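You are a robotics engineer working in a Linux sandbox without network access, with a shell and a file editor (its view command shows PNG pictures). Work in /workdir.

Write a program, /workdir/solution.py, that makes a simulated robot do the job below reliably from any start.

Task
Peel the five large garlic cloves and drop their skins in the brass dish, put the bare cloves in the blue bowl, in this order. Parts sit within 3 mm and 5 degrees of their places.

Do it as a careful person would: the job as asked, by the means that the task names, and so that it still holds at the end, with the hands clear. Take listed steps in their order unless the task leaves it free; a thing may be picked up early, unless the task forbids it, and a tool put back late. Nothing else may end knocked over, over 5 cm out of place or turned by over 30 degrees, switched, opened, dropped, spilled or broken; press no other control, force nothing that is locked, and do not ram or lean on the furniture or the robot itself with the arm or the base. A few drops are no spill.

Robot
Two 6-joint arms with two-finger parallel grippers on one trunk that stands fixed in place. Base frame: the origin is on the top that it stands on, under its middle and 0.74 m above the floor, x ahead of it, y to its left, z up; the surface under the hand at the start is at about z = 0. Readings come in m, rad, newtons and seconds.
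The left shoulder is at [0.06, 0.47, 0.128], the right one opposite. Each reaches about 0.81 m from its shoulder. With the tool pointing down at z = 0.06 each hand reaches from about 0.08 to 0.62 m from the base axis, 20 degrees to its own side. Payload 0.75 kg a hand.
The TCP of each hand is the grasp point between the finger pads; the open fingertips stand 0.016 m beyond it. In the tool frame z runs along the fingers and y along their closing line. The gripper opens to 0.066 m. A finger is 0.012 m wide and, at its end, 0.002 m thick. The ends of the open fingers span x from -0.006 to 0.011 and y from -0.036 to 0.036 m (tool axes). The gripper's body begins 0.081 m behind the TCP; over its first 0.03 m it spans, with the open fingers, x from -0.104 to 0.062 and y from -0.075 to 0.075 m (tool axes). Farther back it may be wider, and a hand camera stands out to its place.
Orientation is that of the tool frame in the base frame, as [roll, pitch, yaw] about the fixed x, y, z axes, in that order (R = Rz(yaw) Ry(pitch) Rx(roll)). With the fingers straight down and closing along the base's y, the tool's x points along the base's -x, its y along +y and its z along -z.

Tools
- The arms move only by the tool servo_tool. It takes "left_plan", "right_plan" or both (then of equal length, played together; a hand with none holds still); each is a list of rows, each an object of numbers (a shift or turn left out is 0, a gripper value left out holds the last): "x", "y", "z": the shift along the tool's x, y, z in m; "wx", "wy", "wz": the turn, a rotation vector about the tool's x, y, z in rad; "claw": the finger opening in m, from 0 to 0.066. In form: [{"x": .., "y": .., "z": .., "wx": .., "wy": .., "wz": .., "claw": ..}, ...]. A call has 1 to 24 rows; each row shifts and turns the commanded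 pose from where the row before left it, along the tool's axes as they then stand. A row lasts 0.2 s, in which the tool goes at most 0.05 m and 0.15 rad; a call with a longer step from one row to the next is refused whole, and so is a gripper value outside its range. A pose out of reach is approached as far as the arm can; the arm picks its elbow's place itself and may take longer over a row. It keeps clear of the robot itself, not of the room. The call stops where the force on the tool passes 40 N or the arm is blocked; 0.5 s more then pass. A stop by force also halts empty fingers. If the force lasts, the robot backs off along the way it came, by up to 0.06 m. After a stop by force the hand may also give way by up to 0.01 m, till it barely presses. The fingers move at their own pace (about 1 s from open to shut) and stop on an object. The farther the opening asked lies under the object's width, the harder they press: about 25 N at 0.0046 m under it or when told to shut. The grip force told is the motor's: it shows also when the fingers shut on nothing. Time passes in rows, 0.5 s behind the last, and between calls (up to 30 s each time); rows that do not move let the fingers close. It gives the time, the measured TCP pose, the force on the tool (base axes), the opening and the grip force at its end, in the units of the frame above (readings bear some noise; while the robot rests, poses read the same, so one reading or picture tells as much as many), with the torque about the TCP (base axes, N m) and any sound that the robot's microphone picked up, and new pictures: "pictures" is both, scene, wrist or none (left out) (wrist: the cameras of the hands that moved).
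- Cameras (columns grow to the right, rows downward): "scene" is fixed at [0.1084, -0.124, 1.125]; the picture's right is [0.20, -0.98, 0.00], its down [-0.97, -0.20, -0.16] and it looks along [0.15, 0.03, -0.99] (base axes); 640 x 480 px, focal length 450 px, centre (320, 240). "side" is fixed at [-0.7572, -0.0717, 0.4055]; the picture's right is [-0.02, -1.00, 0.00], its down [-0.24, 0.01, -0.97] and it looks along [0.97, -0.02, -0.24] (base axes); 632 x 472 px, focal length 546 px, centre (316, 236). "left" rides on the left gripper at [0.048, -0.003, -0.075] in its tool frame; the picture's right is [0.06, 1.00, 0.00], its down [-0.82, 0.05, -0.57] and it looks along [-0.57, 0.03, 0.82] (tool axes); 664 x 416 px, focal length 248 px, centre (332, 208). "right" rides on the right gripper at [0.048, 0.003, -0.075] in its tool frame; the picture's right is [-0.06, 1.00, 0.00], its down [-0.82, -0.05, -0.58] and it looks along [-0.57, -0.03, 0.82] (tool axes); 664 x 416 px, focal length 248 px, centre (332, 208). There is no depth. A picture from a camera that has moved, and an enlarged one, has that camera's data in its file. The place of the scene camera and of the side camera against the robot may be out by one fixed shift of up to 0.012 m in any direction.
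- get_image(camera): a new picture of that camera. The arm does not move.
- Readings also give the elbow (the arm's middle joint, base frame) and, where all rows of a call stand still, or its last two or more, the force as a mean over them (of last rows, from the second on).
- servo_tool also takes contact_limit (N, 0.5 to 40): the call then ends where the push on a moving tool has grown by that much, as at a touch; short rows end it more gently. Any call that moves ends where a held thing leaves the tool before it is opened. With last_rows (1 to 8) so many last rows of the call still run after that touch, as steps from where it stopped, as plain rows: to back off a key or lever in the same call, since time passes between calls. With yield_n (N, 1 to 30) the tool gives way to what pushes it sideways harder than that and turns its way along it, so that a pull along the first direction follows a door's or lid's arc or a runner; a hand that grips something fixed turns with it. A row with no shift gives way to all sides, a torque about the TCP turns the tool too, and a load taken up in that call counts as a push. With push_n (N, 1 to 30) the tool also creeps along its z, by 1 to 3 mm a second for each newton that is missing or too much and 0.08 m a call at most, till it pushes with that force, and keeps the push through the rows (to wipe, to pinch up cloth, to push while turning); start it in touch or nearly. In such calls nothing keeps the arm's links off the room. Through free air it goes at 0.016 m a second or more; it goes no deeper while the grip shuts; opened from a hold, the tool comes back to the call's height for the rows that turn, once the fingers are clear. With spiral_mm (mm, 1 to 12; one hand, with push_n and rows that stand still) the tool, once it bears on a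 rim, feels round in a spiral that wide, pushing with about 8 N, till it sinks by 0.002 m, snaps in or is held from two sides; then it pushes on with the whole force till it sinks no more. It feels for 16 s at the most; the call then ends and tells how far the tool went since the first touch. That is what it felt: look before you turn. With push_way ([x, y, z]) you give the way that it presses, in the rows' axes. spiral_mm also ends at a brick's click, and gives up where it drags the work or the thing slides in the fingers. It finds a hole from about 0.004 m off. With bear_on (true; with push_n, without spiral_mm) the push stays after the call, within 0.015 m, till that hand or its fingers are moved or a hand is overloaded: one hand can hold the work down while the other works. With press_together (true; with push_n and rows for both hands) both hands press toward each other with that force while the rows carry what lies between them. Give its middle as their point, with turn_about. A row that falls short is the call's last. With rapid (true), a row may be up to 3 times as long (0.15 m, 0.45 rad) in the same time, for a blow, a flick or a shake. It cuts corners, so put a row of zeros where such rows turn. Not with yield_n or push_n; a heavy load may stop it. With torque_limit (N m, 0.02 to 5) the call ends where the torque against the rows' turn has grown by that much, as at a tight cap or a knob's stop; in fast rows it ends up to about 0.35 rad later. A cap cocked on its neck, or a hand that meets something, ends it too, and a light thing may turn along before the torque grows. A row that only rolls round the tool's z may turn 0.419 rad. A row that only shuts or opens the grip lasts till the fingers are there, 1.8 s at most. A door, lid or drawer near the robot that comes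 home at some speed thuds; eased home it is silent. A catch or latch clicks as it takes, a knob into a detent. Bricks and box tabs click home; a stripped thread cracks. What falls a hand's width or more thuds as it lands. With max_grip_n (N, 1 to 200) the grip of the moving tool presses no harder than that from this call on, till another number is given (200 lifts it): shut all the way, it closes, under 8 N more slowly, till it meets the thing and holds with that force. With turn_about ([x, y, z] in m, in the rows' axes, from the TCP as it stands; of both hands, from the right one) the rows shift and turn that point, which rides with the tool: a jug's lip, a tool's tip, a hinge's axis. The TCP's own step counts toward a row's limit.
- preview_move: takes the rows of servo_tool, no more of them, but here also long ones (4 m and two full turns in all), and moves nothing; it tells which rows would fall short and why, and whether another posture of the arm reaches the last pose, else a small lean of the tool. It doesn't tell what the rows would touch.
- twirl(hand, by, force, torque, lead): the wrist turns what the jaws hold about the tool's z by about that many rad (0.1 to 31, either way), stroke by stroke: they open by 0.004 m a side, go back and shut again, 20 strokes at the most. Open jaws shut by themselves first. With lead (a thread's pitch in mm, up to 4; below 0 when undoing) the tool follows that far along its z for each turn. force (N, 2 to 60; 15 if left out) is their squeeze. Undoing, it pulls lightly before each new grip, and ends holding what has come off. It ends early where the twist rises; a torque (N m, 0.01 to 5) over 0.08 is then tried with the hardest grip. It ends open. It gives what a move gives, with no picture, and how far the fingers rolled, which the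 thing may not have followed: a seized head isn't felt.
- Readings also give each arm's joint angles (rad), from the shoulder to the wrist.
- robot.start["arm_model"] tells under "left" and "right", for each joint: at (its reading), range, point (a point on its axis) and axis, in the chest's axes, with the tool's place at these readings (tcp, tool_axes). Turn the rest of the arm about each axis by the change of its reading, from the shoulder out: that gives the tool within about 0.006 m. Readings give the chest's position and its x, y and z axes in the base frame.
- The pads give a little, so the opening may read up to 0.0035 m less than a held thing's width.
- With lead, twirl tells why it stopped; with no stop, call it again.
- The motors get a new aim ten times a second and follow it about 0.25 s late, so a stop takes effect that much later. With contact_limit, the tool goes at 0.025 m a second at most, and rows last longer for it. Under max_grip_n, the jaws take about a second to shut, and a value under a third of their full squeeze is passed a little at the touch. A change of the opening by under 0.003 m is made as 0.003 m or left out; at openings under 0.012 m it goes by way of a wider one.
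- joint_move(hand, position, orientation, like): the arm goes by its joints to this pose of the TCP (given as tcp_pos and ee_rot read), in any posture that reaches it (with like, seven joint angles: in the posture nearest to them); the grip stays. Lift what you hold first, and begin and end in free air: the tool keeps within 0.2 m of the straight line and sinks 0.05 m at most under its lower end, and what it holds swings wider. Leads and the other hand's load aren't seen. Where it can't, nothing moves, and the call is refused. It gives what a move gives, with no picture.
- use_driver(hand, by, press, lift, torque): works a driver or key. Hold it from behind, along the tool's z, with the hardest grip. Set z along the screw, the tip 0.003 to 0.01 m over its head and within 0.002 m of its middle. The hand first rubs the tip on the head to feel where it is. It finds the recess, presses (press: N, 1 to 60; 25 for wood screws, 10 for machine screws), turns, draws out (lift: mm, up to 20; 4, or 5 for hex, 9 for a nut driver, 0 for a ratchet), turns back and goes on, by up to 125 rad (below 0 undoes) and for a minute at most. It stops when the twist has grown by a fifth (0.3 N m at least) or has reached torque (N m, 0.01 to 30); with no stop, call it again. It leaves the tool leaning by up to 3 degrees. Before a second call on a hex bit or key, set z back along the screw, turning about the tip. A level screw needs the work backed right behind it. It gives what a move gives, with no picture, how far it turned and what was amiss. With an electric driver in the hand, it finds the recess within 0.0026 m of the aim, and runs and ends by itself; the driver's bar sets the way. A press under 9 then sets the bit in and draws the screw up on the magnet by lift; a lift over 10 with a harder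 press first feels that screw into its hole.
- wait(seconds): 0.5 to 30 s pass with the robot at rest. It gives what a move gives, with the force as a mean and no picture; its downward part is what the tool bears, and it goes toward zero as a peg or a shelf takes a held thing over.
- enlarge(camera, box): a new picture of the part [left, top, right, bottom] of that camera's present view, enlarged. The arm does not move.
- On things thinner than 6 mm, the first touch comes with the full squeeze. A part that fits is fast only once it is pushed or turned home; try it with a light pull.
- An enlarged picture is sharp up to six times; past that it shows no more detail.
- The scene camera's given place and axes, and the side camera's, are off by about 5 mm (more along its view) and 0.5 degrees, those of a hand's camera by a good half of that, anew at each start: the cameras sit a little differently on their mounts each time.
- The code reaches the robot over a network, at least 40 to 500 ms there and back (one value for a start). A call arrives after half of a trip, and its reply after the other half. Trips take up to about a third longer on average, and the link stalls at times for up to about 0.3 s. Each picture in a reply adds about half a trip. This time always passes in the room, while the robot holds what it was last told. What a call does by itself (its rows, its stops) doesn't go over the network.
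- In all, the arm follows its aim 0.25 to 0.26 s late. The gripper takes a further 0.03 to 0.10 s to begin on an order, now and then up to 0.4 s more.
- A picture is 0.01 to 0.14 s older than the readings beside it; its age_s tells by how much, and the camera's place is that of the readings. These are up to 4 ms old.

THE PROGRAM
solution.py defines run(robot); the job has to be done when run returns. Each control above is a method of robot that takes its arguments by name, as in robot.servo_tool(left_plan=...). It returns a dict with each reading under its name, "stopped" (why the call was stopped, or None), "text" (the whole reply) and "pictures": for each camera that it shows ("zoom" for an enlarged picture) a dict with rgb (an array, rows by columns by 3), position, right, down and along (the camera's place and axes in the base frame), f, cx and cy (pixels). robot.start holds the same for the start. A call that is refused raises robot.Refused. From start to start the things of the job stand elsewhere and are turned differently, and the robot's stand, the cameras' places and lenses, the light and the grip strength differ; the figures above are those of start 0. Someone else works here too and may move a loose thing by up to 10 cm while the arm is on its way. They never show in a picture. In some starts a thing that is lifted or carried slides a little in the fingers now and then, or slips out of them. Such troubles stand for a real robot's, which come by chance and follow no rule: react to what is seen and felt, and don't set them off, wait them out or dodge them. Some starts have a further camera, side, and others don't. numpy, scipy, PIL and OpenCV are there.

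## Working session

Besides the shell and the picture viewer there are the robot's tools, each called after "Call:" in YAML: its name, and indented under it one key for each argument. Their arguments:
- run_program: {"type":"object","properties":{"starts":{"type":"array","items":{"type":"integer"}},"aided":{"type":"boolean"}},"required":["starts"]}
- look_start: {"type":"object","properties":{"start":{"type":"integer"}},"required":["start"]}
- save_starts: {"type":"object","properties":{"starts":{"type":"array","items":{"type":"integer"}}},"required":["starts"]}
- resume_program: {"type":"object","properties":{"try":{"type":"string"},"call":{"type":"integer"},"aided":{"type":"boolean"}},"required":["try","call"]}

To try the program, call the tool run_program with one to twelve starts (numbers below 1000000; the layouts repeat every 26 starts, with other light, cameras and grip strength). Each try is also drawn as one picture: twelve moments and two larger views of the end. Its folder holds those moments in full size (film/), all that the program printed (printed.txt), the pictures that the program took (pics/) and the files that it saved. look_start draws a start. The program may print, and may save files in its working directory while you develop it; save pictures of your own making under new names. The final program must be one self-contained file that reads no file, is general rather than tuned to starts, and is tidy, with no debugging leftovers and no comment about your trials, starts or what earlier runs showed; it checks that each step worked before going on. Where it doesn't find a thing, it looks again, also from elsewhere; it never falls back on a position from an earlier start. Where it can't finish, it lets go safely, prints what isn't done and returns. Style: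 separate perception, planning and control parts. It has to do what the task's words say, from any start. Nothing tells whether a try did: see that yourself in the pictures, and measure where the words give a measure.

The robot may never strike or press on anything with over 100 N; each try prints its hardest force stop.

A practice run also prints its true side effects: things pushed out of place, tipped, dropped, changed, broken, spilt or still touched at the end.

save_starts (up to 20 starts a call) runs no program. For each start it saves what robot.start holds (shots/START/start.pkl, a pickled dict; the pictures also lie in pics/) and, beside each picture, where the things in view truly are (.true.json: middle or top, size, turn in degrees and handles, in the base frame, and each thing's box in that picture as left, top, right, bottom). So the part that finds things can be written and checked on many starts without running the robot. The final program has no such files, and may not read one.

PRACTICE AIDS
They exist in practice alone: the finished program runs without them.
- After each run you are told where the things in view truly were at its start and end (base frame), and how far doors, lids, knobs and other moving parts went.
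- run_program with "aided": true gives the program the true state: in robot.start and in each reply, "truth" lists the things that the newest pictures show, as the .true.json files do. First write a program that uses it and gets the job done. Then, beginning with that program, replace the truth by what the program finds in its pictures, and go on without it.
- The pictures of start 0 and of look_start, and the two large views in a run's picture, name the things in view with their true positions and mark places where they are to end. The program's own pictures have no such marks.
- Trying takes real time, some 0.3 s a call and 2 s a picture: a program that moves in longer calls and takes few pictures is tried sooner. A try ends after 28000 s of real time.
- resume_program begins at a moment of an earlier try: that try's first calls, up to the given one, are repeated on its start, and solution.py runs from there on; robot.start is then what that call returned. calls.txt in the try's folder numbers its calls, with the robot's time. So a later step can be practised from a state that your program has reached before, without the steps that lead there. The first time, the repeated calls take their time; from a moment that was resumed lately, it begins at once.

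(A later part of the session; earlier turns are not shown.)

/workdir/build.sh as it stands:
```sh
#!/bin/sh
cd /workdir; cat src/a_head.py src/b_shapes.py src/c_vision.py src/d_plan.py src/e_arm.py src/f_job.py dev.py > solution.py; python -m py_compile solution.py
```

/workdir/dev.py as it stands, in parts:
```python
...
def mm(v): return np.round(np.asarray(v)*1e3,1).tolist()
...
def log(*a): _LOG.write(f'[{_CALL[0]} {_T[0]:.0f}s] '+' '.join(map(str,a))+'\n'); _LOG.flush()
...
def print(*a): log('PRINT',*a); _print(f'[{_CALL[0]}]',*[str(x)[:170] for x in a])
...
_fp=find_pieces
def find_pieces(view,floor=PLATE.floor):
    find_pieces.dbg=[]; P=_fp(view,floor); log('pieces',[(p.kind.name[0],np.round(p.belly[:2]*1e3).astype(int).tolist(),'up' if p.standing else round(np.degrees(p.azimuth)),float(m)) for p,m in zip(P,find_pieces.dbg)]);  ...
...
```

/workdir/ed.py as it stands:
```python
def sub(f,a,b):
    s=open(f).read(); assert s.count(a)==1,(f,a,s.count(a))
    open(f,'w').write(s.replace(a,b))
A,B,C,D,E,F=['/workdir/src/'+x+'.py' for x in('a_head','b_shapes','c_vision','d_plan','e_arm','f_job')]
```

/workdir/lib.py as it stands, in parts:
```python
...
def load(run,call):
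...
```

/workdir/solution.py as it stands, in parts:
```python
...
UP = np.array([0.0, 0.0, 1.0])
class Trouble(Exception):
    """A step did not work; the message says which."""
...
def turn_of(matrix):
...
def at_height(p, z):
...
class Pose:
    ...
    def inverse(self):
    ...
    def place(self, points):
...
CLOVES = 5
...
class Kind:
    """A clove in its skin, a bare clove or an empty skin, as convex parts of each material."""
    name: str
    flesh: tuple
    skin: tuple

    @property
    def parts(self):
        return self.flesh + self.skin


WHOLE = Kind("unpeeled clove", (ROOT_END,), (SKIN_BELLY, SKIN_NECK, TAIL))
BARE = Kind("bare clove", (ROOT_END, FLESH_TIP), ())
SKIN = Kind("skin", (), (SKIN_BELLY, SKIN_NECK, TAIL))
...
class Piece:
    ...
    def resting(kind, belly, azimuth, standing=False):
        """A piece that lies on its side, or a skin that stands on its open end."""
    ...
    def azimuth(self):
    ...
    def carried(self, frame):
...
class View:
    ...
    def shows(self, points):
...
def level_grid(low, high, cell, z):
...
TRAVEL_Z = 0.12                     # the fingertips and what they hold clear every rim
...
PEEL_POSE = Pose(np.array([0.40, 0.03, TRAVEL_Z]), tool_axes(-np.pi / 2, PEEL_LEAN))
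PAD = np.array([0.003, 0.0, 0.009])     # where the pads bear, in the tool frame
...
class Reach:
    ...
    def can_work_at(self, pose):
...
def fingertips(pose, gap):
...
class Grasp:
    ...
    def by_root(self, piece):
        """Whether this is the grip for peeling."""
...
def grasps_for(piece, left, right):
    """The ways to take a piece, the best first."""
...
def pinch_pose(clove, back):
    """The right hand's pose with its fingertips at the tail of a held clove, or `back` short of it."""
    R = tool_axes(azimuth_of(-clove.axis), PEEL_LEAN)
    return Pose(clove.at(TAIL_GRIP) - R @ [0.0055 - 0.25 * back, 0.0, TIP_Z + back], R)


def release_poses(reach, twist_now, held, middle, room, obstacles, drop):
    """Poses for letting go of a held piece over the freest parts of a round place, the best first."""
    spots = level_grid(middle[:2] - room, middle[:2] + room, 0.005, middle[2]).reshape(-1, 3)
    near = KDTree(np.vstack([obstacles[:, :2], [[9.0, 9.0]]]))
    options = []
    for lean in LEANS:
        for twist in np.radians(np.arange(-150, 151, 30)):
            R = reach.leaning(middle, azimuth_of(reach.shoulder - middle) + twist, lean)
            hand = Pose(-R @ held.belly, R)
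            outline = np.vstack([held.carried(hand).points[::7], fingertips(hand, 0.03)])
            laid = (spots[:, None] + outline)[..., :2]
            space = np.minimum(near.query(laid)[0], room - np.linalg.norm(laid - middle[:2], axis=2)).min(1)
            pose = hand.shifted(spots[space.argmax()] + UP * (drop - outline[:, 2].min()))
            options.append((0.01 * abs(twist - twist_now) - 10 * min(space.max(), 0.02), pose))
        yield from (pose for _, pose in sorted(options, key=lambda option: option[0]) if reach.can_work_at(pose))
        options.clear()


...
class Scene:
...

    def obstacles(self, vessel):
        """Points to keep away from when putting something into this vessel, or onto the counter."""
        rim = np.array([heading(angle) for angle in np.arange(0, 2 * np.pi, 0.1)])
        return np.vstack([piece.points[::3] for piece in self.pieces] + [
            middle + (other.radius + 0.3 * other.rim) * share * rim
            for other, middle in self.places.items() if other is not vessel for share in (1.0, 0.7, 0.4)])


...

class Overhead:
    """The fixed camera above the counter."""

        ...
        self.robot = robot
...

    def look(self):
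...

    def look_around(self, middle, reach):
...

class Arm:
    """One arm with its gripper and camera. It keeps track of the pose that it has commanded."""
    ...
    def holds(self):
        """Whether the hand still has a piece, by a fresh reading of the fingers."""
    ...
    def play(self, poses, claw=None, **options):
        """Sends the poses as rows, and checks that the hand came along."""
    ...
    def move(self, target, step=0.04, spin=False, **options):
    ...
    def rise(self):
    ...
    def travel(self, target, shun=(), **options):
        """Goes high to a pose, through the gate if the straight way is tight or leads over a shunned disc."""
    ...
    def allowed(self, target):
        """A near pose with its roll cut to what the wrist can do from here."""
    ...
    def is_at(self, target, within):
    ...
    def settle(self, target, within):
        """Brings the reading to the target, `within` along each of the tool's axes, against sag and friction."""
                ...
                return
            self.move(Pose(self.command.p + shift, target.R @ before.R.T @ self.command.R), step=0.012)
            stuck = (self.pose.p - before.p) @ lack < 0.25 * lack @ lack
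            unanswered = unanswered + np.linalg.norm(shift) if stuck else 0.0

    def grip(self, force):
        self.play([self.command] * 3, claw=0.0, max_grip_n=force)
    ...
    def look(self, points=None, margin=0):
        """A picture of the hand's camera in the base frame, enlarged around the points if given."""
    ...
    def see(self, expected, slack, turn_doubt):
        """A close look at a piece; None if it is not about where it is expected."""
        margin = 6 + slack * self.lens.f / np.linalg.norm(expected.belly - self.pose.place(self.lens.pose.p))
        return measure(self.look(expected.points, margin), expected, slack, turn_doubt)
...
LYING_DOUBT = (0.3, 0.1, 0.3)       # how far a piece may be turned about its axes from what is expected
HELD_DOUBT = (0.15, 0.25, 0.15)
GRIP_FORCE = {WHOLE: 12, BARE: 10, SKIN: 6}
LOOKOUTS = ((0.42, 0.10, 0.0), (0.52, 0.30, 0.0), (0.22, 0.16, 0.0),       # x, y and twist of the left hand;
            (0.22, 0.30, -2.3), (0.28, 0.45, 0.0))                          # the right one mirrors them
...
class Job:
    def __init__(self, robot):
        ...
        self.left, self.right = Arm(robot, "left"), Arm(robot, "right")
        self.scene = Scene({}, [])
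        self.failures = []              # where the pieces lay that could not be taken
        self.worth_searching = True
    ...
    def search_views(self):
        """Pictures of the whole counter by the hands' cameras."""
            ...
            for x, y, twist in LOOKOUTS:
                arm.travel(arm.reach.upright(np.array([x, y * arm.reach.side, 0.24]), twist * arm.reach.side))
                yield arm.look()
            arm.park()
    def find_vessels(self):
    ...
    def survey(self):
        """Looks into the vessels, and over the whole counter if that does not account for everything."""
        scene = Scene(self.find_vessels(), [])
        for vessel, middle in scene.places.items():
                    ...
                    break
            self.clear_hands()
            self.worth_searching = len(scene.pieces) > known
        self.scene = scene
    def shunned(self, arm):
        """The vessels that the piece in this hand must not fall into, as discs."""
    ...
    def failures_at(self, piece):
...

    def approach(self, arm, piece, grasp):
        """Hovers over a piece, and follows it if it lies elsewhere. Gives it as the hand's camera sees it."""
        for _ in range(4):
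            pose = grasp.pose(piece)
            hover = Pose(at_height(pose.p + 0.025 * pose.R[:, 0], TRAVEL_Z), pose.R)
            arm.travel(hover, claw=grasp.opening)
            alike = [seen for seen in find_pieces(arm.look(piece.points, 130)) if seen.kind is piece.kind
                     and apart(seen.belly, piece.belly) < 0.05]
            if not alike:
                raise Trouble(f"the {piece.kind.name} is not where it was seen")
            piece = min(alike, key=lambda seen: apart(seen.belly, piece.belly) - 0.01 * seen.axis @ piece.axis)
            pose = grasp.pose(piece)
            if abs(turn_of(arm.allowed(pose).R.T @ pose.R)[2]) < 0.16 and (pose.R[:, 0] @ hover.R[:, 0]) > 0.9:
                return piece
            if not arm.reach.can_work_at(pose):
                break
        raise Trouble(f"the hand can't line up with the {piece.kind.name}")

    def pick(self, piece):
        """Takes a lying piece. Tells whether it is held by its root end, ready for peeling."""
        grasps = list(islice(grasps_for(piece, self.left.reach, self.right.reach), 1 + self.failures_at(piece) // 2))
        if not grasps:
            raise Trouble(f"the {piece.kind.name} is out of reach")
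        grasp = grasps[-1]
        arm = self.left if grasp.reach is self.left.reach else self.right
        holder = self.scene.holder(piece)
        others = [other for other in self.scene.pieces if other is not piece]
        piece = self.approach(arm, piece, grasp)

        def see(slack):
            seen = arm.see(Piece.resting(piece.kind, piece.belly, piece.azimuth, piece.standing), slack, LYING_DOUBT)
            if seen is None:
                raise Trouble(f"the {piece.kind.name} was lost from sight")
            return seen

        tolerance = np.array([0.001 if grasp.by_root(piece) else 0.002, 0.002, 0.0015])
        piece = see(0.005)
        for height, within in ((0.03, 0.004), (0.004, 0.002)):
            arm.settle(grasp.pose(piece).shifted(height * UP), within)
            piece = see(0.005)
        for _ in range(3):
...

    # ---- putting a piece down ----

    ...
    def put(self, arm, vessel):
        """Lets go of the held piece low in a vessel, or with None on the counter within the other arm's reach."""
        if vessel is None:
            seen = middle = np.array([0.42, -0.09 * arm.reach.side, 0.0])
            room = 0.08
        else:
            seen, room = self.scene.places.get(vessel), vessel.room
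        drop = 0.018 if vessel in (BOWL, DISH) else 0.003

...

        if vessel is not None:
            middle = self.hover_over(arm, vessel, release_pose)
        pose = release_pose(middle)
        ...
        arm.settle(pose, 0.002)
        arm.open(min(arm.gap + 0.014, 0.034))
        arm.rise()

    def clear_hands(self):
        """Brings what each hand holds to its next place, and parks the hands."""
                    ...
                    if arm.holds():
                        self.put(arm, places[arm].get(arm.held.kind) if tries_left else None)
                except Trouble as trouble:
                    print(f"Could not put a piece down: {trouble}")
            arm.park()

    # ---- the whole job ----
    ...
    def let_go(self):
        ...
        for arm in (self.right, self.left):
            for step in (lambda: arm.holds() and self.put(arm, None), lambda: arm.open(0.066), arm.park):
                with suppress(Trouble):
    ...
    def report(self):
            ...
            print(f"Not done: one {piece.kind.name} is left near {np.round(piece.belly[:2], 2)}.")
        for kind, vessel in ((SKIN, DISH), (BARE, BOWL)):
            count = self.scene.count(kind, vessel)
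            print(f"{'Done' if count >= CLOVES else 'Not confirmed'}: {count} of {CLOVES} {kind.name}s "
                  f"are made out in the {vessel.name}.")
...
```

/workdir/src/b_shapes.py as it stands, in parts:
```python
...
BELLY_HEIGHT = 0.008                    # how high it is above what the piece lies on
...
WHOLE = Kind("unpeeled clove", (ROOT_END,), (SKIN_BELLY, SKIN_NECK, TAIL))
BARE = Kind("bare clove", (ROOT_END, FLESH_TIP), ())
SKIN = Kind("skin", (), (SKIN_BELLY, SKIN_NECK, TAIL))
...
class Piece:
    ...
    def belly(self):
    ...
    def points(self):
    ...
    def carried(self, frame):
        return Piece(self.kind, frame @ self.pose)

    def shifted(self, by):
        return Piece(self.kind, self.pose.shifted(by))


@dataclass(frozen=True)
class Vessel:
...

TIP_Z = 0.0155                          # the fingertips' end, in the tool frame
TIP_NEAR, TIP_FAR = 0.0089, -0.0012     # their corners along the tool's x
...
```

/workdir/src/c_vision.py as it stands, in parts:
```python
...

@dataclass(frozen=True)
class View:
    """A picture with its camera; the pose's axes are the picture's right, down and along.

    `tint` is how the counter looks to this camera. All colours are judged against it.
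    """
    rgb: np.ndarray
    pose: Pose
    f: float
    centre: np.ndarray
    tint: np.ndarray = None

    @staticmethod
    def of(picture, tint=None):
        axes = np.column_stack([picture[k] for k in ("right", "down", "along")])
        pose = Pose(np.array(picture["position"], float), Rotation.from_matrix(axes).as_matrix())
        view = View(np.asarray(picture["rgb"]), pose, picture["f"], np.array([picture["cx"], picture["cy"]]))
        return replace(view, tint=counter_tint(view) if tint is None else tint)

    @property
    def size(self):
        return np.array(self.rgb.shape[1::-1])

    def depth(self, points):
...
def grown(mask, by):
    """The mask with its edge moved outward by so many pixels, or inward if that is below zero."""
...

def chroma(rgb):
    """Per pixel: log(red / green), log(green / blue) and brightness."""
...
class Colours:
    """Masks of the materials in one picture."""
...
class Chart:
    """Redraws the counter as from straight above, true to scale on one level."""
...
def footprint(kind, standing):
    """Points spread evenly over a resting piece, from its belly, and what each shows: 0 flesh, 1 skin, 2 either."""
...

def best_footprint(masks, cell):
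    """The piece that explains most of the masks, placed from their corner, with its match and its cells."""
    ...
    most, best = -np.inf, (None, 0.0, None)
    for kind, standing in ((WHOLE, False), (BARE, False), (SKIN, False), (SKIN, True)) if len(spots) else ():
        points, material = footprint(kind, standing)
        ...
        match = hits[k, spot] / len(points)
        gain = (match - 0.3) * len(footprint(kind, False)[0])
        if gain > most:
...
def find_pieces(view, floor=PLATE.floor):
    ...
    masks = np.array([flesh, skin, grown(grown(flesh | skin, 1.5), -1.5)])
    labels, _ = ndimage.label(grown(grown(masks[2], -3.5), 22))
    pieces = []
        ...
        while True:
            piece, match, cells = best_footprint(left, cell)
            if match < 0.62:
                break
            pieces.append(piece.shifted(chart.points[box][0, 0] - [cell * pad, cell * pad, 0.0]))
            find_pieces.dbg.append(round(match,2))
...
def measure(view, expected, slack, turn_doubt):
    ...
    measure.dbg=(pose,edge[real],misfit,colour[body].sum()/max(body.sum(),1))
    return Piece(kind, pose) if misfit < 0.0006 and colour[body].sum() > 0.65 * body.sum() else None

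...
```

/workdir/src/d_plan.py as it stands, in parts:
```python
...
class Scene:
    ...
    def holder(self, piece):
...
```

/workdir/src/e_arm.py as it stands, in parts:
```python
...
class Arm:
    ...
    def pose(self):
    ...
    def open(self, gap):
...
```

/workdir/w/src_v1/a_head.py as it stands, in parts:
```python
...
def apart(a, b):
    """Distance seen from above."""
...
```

```bash
cd /workdir && cp -r src w/src_v2 && cat > /tmp/e1.py <<'EOF'
from ed import *
s=open(B).read()
i=s.index('@dataclass(frozen=True)\nclass Vessel:'); j=s.index('TIP_Z = 0.0155')
s=s[:i]+s[j:]
s=s.replace('''@dataclass(frozen=True)
class Piece:
    kind: Kind
    pose: Pose
''','''@dataclass(frozen=True)
class Vessel:
    name: str
    material: str
    radius: float
    rim: float          # heights above the counter
    floor: float
    room: float         # radius of the floor


PLATE = Vessel("plate", "steel", 0.105, 0.014, 0.003, 0.087)
BOWL = Vessel("blue bowl", "blue", 0.0915, 0.080, 0.005, 0.050)
DISH = Vessel("brass dish", "brass", 0.068, 0.041, 0.004, 0.048)
OPEN = Vessel("open counter", "stone", 0.0, 0.0, 0.0, 0.080)
GOALS = {SKIN: DISH, BARE: BOWL}


@dataclass(frozen=True)
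class Piece:
    kind: Kind
    pose: Pose
    holder: Vessel = OPEN
''')
s=s.replace('''        return Piece(self.kind, frame @ self.pose)''','''        return replace(self, pose=frame @ self.pose)''')
s=s.replace('''        return Piece(self.kind, self.pose.shifted(by))


TIP_Z''','''        return replace(self, pose=self.pose.shifted(by))

    def levelled(self, eye, floor):
        """The piece moved along the line of sight until it lies on a floor."""
        ray = self.belly - eye
        return self.shifted(ray * (floor + BELLY_HEIGHT - self.belly[2]) / ray[2])


TIP_Z''')
open(B,'w').write(s)

sub(C,'''def chroma(rgb):''','''def filled(mask):
    """The mask with each patch widened to its convex hull."""
    hulls = np.zeros(mask.shape, np.uint8)
    for contour in cv2.findContours(mask.astype(np.uint8), cv2.RETR_EXTERNAL, cv2.CHAIN_APPROX_SIMPLE)[0]:
        cv2.fillConvexPoly(hulls, cv2.convexHull(contour), 1)
    return hulls > 0


def chroma(rgb):''')
sub(C,'''def best_footprint(masks, cell):''','''def best_footprint(masks, cell, forms):''')
sub(C,'''    for kind, standing in ((WHOLE, False), (BARE, False), (SKIN, False), (SKIN, True)) if len(spots) else ():''',
'''    for kind, standing in forms if len(spots) else ():''')
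sub(C,'''(match - 0.3) * len(footprint(kind, False)[0])''','''(match - 0.3) * len(points)''')
s=open(C).read()
i=s.index('def find_pieces(view'); j=s.index('    labels, _ = ndimage.label(grown(grown(masks[2], -3.5), 22))')
s=s[:i]+'''def chart_garlic(view, holder):
    """A chart with cells of 1 mm, and its masks of flesh and of skin inside the bowl, the dish or neither."""
    chart, colours = Chart(view, holder.floor + BELLY_HEIGHT, 0.001), Colours(view)
    blue, brass = (filled(grown(grown(chart.mask(mask), -3), 3)) for mask in (colours.blue, colours.brass))
    region = {BOWL: blue, DISH: brass}.get(holder, ~(blue | brass))
    return chart, region & chart.mask(colours.flesh), region & chart.mask(colours.skin)


def count_heap(view, kind):
    """About how many bare cloves are in the bowl, or skins in the dish, by the area that they cover."""
    _, flesh, skin = chart_garlic(view, GOALS[kind])
    mask, area_of_one = (skin, 350) if kind is SKIN else (flesh, 410)
    return round(grown(grown(grown(mask, 1), -2.5), 1.5).sum() / area_of_one)


def find_pieces(view, holder):
    """The cloves and skins that lie in a vessel, or on the open counter."""
    cell, pad = 0.001, 36
    chart, *materials = chart_garlic(view, holder)
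    flesh, skin = (mask & ~grown(grown(grown(mask, 2), -27), 35) for mask in materials)     # no huge patches
    masks = np.array([flesh, skin, grown(grown(flesh | skin, 1.5), -1.5)])
    forms = [(SKIN, True)] + ([] if holder is DISH else [(SKIN, False), (BARE, False), (WHOLE, False)])
'''+s[j:]
open(C,'w').write(s)
sub(C,'best_footprint(left, cell)','best_footprint(left, cell, forms)')
sub(C,'''            pieces.append(piece.shifted(chart.points[box][0, 0] - [cell * pad, cell * pad, 0.0]))''',
'''            corner = chart.points[box][0, 0] - [cell * pad, cell * pad, 0.0]
            pieces.append(replace(piece.shifted(corner), holder=holder))''')
sub(C,'return Piece(kind, pose) if misfit','return replace(expected, pose=pose) if misfit')
EOF
python /tmp/e1.py && sed -i 's/^def find_pieces(view,floor=PLATE.floor):/def find_pieces(view,holder):/; s/P=_fp(view,floor); log(.pieces.,/P=_fp(view,holder); log("pieces",holder.name[:5],/; s/snap(view,.p.,P,keep=floor)/snap(view,"p",P,keep=holder.name)/' dev.py && cat > t10.py <<'EOF'
from lib import *
import re,sys
for run in sys.argv[1:]:
    L=open(f'runs/{run}/log.txt').read().split('\n'); T={int(l.split()[0]):eval(l.split('truth ')[1]) for l in open(f'runs/{run}/trace.txt') if ' truth ' in l}
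    out={'b':[],'s':[]}
    for i,l in enumerate(L):
        if '>> survey' in l:
            c=int(l[1:].split()[0]); m=[np.r_[eval(re.search(r' (\[[-\d., ]+\])',x)[1]),0]*1e-3 for x in L[i+2:i+4]]
            for k,ves,kind,mid,nm in((3,BOWL,BARE,m[0],'garli'),(4,DISH,SKIN,m[1],'clove')):
                v,_=load(run,c+k); n=sum(t[0]==nm and apart(np.array(t[1])*1e-3,mid)<0.065 and t[1][2]>7 for t in T[c+k])
                P=find_pieces(v,ves); e=(n,''.join(p.kind.name[0] for p in P),count_heap(v,kind))
                if not out[kind.name[0]] or out[kind.name[0]][-1]!=e: out[kind.name[0]].append(e)
    print(run,out)
EOF
python t10.py 012_start2 012_start6 012_start7 012_start19
```

```text
012_start2 {'b': [(0, '', 0), (1, 'b', 1), (2, 'bb', 2), (3, 'bbb', 3), (4, 'bbbb', 4), (5, 'bbbbb', 5)], 's': [(0, '', 0), (1, 's', 1), (2, 'ss', 2), (3, 'sss', 3), (4, 'ssss', 4), (5, 'sssss', 5)]}
012_start6 {'b': [(0, '', 0), (1, 'b', 1), (2, 'b', 2), (3, 'bb', 3), (4, 'bb', 4), (5, 'bbb', 5)], 's': [(0, '', 0), (1, 's', 1), (2, 'ss', 2), (3, 'sss', 3), (4, 'ssss', 4), (5, 'sssss', 5)]}
012_start7 {'b': [(0, '', 0), (1, '', 1), (2, 'b', 2), (3, 'bb', 3), (4, 'bbb', 4), (5, 'bbbb', 5)], 's': [(0, '', 0), (1, 's', 1), (2, 'ss', 2), (3, 'sss', 3), (4, 'ssss', 4)]}
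012_start19 {'b': [(0, '', 0), (1, 'b', 1), (2, 'b', 2), (3, 'bb', 3), (4, 'bbb', 4), (5, 'bbbb', 5)], 's': [(0, '', 0), (1, 's', 1), (2, 'ss', 1), (3, 'sss', 2), (4, 'ssss', 3)]}
```

```bash
cd /workdir && cat > /tmp/e2.py <<'EOF'
from ed import *
sub(D,'''R @ [0.0055 - 0.25 * back, 0.0, TIP_Z + back], R)''','''R @ [0.0078 - 0.25 * back, 0.0, PAD[2] + back], R)''')
s=open(D).read()
i=s.index('@dataclass\nclass Scene:'); j=s.index('    def obstacles(self, vessel):')
s=s[:i]+'''@dataclass
class Scene:
    """Where the vessels stand, what lies about, and how many pieces of a kind are at their goal."""
    places: dict
    pieces: list
    arrived: dict

    def add_strays(self, pieces, doubt):
        """Notes the pieces that lie on the open counter, unless, within `doubt`, they may be known already."""
        known = [(old.belly, 0.015 + doubt) for old in self.pieces if old.holder in (PLATE, OPEN)]
        known += [(middle, PLATE.radius - 0.004) for vessel, middle in self.places.items() if vessel is PLATE]
        self.pieces += [new for new in pieces if all(apart(new.belly, middle) > radius for middle, radius in known)]

    def to_do(self):
        """The pieces that need work in each of the task's two steps."""
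        astray = [piece for piece in self.pieces if piece.holder is not GOALS.get(piece.kind)]
        return [piece for piece in astray if piece.kind.skin], [piece for piece in astray if not piece.kind.skin]

    @property
    def missing(self):
        """Whether a clove or a skin is not accounted for."""
        kinds = [piece.kind for step in self.to_do() for piece in step]
        return any(self.arrived.get(kind, 0) + kinds.count(kind) + kinds.count(WHOLE) < CLOVES for kind in GOALS)

'''+s[j:]
open(D,'w').write(s)

sub(E,'''    @property
    def joints(self):''','''    @property
    def push(self):
        """How hard the hand bears down, give or take the joints' friction."""
        return self.reading[self.hand + "_force"][2]

    @property
    def joints(self):''')
sub(E,'''            self.move(Pose(self.command.p + shift, target.R @ before.R.T @ self.command.R), step=0.012)
''','''            self.move(Pose(self.command.p + shift, target.R @ before.R.T @ self.command.R), step=0.012)
            if self.push > 12:
                self.move(self.command.shifted((self.push - 3) / STIFFNESS * UP))
                target = Pose(at_height(target.p, max(target.p[2], self.pose.p[2])), target.R)
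''')
sub(E,'''    def grip(self, force):''','''    def touch_down(self):
        """Lowers the fingertips until they bear lightly on what is below. Gives the height at which they do."""
        lowest = self.pose.p[2] - 0.02
        for _ in range(22):
            if self.push > 9 or self.pose.p[2] < lowest:
                break
            self.play([self.command.shifted(-0.002 * UP)] * 2)
        floor = fingertips(self.pose, self.gap)[:, 2].min()
        self.play([self.command.shifted(max(self.push - 2, 0) / STIFFNESS * UP)] * 2)
        return floor

    def grip(self, force):''')
sub(E,'''class Overhead:''','''STIFFNESS = 2700        # N for each m that an arm is sent beyond what it touches


class Overhead:''')

sub(F,'GRIP_FORCE = {WHOLE: 12, BARE: 10, SKIN: 6}\n','GRIP_FORCE = 12\nTAIL_GAPS = (0.0023, 0.0045)        # the fingers\' opening when they have a tail well between them\n')
sub(F,'''        self.scene = Scene({}, [])
''','''        self.scene = Scene({}, [], {})
        self.released = []              # the vessel for each piece that was put down
''')
sub(F,'''twist * arm.reach.side))
''','''twist * arm.reach.side),
                           claw=0.066)
''')
s=open(F).read()
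i=s.index('        scene = Scene(self.find_vessels(), [])'); j=s.index('            self.clear_hands()\n            self.worth')
s=s[:i]+'''        scene = Scene(self.find_vessels(), [], {})
        for vessel, middle in scene.places.items():
            view = self.overhead.look_around(middle, vessel.radius + 0.035)
            found = [piece for piece in find_pieces(view, vessel) if apart(piece.belly, middle) < vessel.radius - 0.004]
            scene.pieces += found
            for kind in (kind for kind, goal in GOALS.items() if goal is vessel):
                heaped = min(count_heap(view, kind), self.released.count(vessel))
                scene.arrived[kind] = max(heaped, sum(piece.kind is kind for piece in found))
        for tile in level_grid((0.11, -0.42), (0.6, 0.5), 0.28, 0.0).reshape(-1, 3):
            shown = self.overhead.last.shows(tile + np.outer((-0.1, 0.1), (1, 0, 0))).any()
            if shown and (scene.missing or not any(scene.to_do())):
                scene.add_strays(find_pieces(self.overhead.look_around(tile, 0.23), OPEN), doubt=0.003)
        if scene.missing and self.worth_searching:
            known = len(scene.pieces)
            for view in self.search_views():
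                near = [piece for piece in find_pieces(view, OPEN) if apart(piece.belly, view.pose.p) < 0.3]
                scene.add_strays(near, doubt=0.04)
                if not scene.missing:
                    break
'''+s[j:]
i=s.index('    def approach(self'); j=s.index('    # ---- putting a piece down')
s=s[:i]+'''    def approach(self, arm, piece, grasp):
        """Hovers over a piece, and follows it if it lies elsewhere. Gives it as the hand's camera sees it."""
        for _ in range(4):
            pose = grasp.pose(piece)
            hover = Pose(at_height(pose.p + 0.025 * pose.R[:, 0], TRAVEL_Z), pose.R)
            arm.travel(hover, claw=grasp.opening)
            alike = [seen for seen in find_pieces(arm.look(piece.points, 130), piece.holder)
                     if seen.kind is piece.kind and apart(seen.belly, piece.belly) < 0.05]
            if not alike:
                raise Trouble(f"the {piece.kind.name} is not where it was seen")
            seen = min(alike, key=lambda seen: apart(seen.belly, piece.belly) - 0.01 * seen.axis @ piece.axis)
            piece = seen.laid(piece.azimuth if seen.standing else seen.azimuth)
            pose = grasp.pose(piece)
            if abs(turn_of(arm.allowed(pose).R.T @ pose.R)[2]) < 0.16 and (pose.R[:, 0] @ hover.R[:, 0]) > 0.9:
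                return piece
            if not arm.reach.can_work_at(pose):
                break
        raise Trouble(f"the hand can't line up with the {piece.kind.name}")

    def straddle(self, arm, piece, grasp):
        """Lowers the open fingers around a piece, by sight and, where that is less sure, by touch."""
        floor = None

        def see():
            seen = arm.see(piece.laid(piece.azimuth), 0.005, LYING_DOUBT)
            if seen is None:
                raise Trouble(f"the {piece.kind.name} was lost from sight")
            seen = seen.laid(piece.azimuth) if piece.standing else seen
            return seen if floor is None else seen.levelled(arm.eye, floor)

        piece = see()
        tolerance = np.array([0.001, 0.002, 0.0015] if grasp.by_root(piece) else [0.003, 0.003, 0.004])
        for height, within in ((0.03, 0.004), (0.005, 0.0025)):
            arm.settle(grasp.pose(piece).shifted(height * UP), within)
            piece = see()
        if not grasp.by_root(piece):
            arm.settle(grasp.pose(piece).shifted(0.005 * UP), (0.003, 0.0025, 0.006))
            floor = arm.touch_down()
            piece = see()
        for _ in range(3):
            if not arm.is_at(grasp.pose(piece), tolerance):
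                arm.settle(grasp.pose(piece), 0.7 * tolerance)
                piece = see()
        if not arm.is_at(grasp.pose(piece), tolerance + 0.0025):
            raise Trouble(f"the fingers can't get around the {piece.kind.name}")
        return piece

    def pick(self, piece):
        """Takes a lying piece. Tells whether it is held by its root end, ready for peeling."""
        grasps = list(islice(grasps_for(piece, self.left.reach, self.right.reach), 1 + self.failures_at(piece) // 2))
        if not grasps:
            raise Trouble(f"the {piece.kind.name} is out of reach")
        grasp = grasps[-1]
        arm = self.left if grasp.reach is self.left.reach else self.right
        others = [other for other in self.scene.pieces if other is not piece]
        piece = self.straddle(arm, self.approach(arm, piece, grasp), grasp)
        arm.grip(GRIP_FORCE)
        arm.held = piece.carried(arm.pose.inverse())
        arm.sag = piece.belly[2] - BELLY_HEIGHT - piece.holder.floor
        if not 0.008 < arm.gap < 0.024:
            arm.open(grasp.opening)
            raise Trouble(f"the fingers missed the {piece.kind.name}")
        self.scene.pieces = others
        arm.rise()
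        return grasp.by_root(piece)

    # ---- peeling ----

    def pinch_tail(self, clove):
        """Shuts the right hand on the tail of the held clove. Gives the clove as that hand sees it."""
        right = self.right

        def see(slack):
            seen = right.see(clove, slack, (0.15, 0.1, 0.12))
            if seen is None:
                raise Trouble("the right hand does not see the held clove")
            return seen

        if np.linalg.norm(right.pose.p - PEEL_POSE.p) > 0.15:
            right.travel(pinch_pose(clove, 0.085).shifted([0.0, -0.08, 0.0]), claw=0.025)
        right.move(pinch_pose(clove, 0.085), claw=0.025)
        clove = see(0.045)
        right.settle(pinch_pose(clove, 0.026), 0.005)
        clove = see(0.008)
        back, tolerance = 0.0, np.array([0.002, 0.0015, 0.0025])
        for tries_left in (2, 1, 0):
            for _ in range(3):
                if not right.is_at(pinch_pose(clove, back), tolerance):
                    right.settle(pinch_pose(clove, back), 0.75 * tolerance)
                    clove = see(0.004)
            right.grip(200)
            wrong = np.sign(right.gap - np.clip(right.gap, *TAIL_GAPS))
            if not wrong or not tries_left:
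                return clove
            right.open(0.025)
            clove, back = see(0.004), back + 0.0025 * wrong

    def peel(self):
        """Holds the clove up with the left hand and draws its skin off with the right one."""
        left, right = self.left, self.right
        left.travel(PEEL_POSE, self.shunned(left))
        for _ in range(3):
            clove = left.see(left.held.carried(left.pose), 0.012, HELD_DOUBT)
            if clove is None:
                raise Trouble("the clove is not in the left hand as it should be")
            left.held = clove.carried(left.pose.inverse())
            clove = self.pinch_tail(clove)
            right.held = Piece(SKIN, right.pose.inverse() @ clove.pose)
            with suppress(Trouble):
                right.move(right.command.shifted(0.018 * clove.axis), step=0.002)
                right.move(right.command.shifted(0.032 * clove.axis), step=0.008)
            if not left.holds():
                right.held = right.held and replace(right.held, kind=WHOLE)
                raise Trouble("the clove came out of the left hand")
            bare = replace(left.held, kind=BARE)
            seen = left.see(bare.carried(left.pose), 0.005, HELD_DOUBT)
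            drawn_off = right.held and right.gap > 0.001 and apart(right.pose.p, clove.belly) > 0.055
            if seen or drawn_off:
                left.held = seen.carried(left.pose.inverse()) if seen else bare
                return
            right.open(0.025)
        raise Trouble("the skin did not come off")

'''+s[j:]
open(F,'w').write(s)
sub(F,'''or with None on the counter within the other arm's reach."""
        if vessel is None:
            seen = middle = np.array([0.42, -0.09 * arm.reach.side, 0.0])
            room = 0.08
        else:
            seen, room = self.scene.places.get(vessel), vessel.room
''','''or on the open counter within the other arm's reach."""
        seen = middle = np.array([0.45, -0.09 * arm.reach.side, 0.0]) if vessel is OPEN else self.scene.places.get(vessel)
''')
sub(F,'''                                      room, obstacles''','''                                      vessel.room, obstacles''')
sub(F,'''        if vessel is not None:
            middle = self.hover''','''        if vessel is not OPEN:
            middle = self.hover''')
sub(F,'''        arm.open(min(arm.gap + 0.014, 0.034))
''','''        arm.open(min(arm.gap + 0.014, 0.034))
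        self.released.append(vessel)
''')
sub(F,'''places[arm].get(arm.held.kind) if tries_left else None)''','''places[arm].get(arm.held.kind, OPEN) if tries_left else OPEN)''')
sub(F,'''self.put(arm, None)''','''self.put(arm, OPEN)''')
sub(F,'''                    print(f"Could not put a piece down: {trouble}")
''','''                    print(f"Could not put a piece down: {trouble}")
                    self.worth_searching = True
''')
sub(F,'''        for kind, vessel in ((SKIN, DISH), (BARE, BOWL)):
            count = self.scene.count(kind, vessel)
''','''        for kind, vessel in GOALS.items():
            count = self.scene.arrived.get(kind, 0)
''')
sub(B,'''    def levelled(self''','''    def laid(self, azimuth):
        """The piece in its usual resting posture, turned to an azimuth."""
        return replace(self, pose=Piece.resting(self.kind, self.belly, azimuth, self.standing).pose)

    def levelled(self''')
sub(E,'''    @property
    def gap(self):''','''    @property
    def eye(self):
        return self.pose.place(self.lens.pose.p)

    @property
    def gap(self):''')
sub(E,'''expected.belly - self.pose.place(self.lens.pose.p))''','''expected.belly - self.eye)''')
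EOF
python /tmp/e2.py && cat >> dev.py <<'EOF'
_td=Arm.touch_down
def _t(self):
    c=_CALL[0]; p=self.pose.p; f=_td(self); log('  touch',self.hand[0],_CALL[0]-c,'calls, moved',mm(self.pose.p-p),'floor',mm(f),'F',self.reading[self.hand+'_force']); return f
Arm.touch_down=_t
EOF
./build.sh && python -c "import solution" && python -m pyflakes solution.py 2>/dev/null | head; rm -f log.txt
```

```text
(no output)
```

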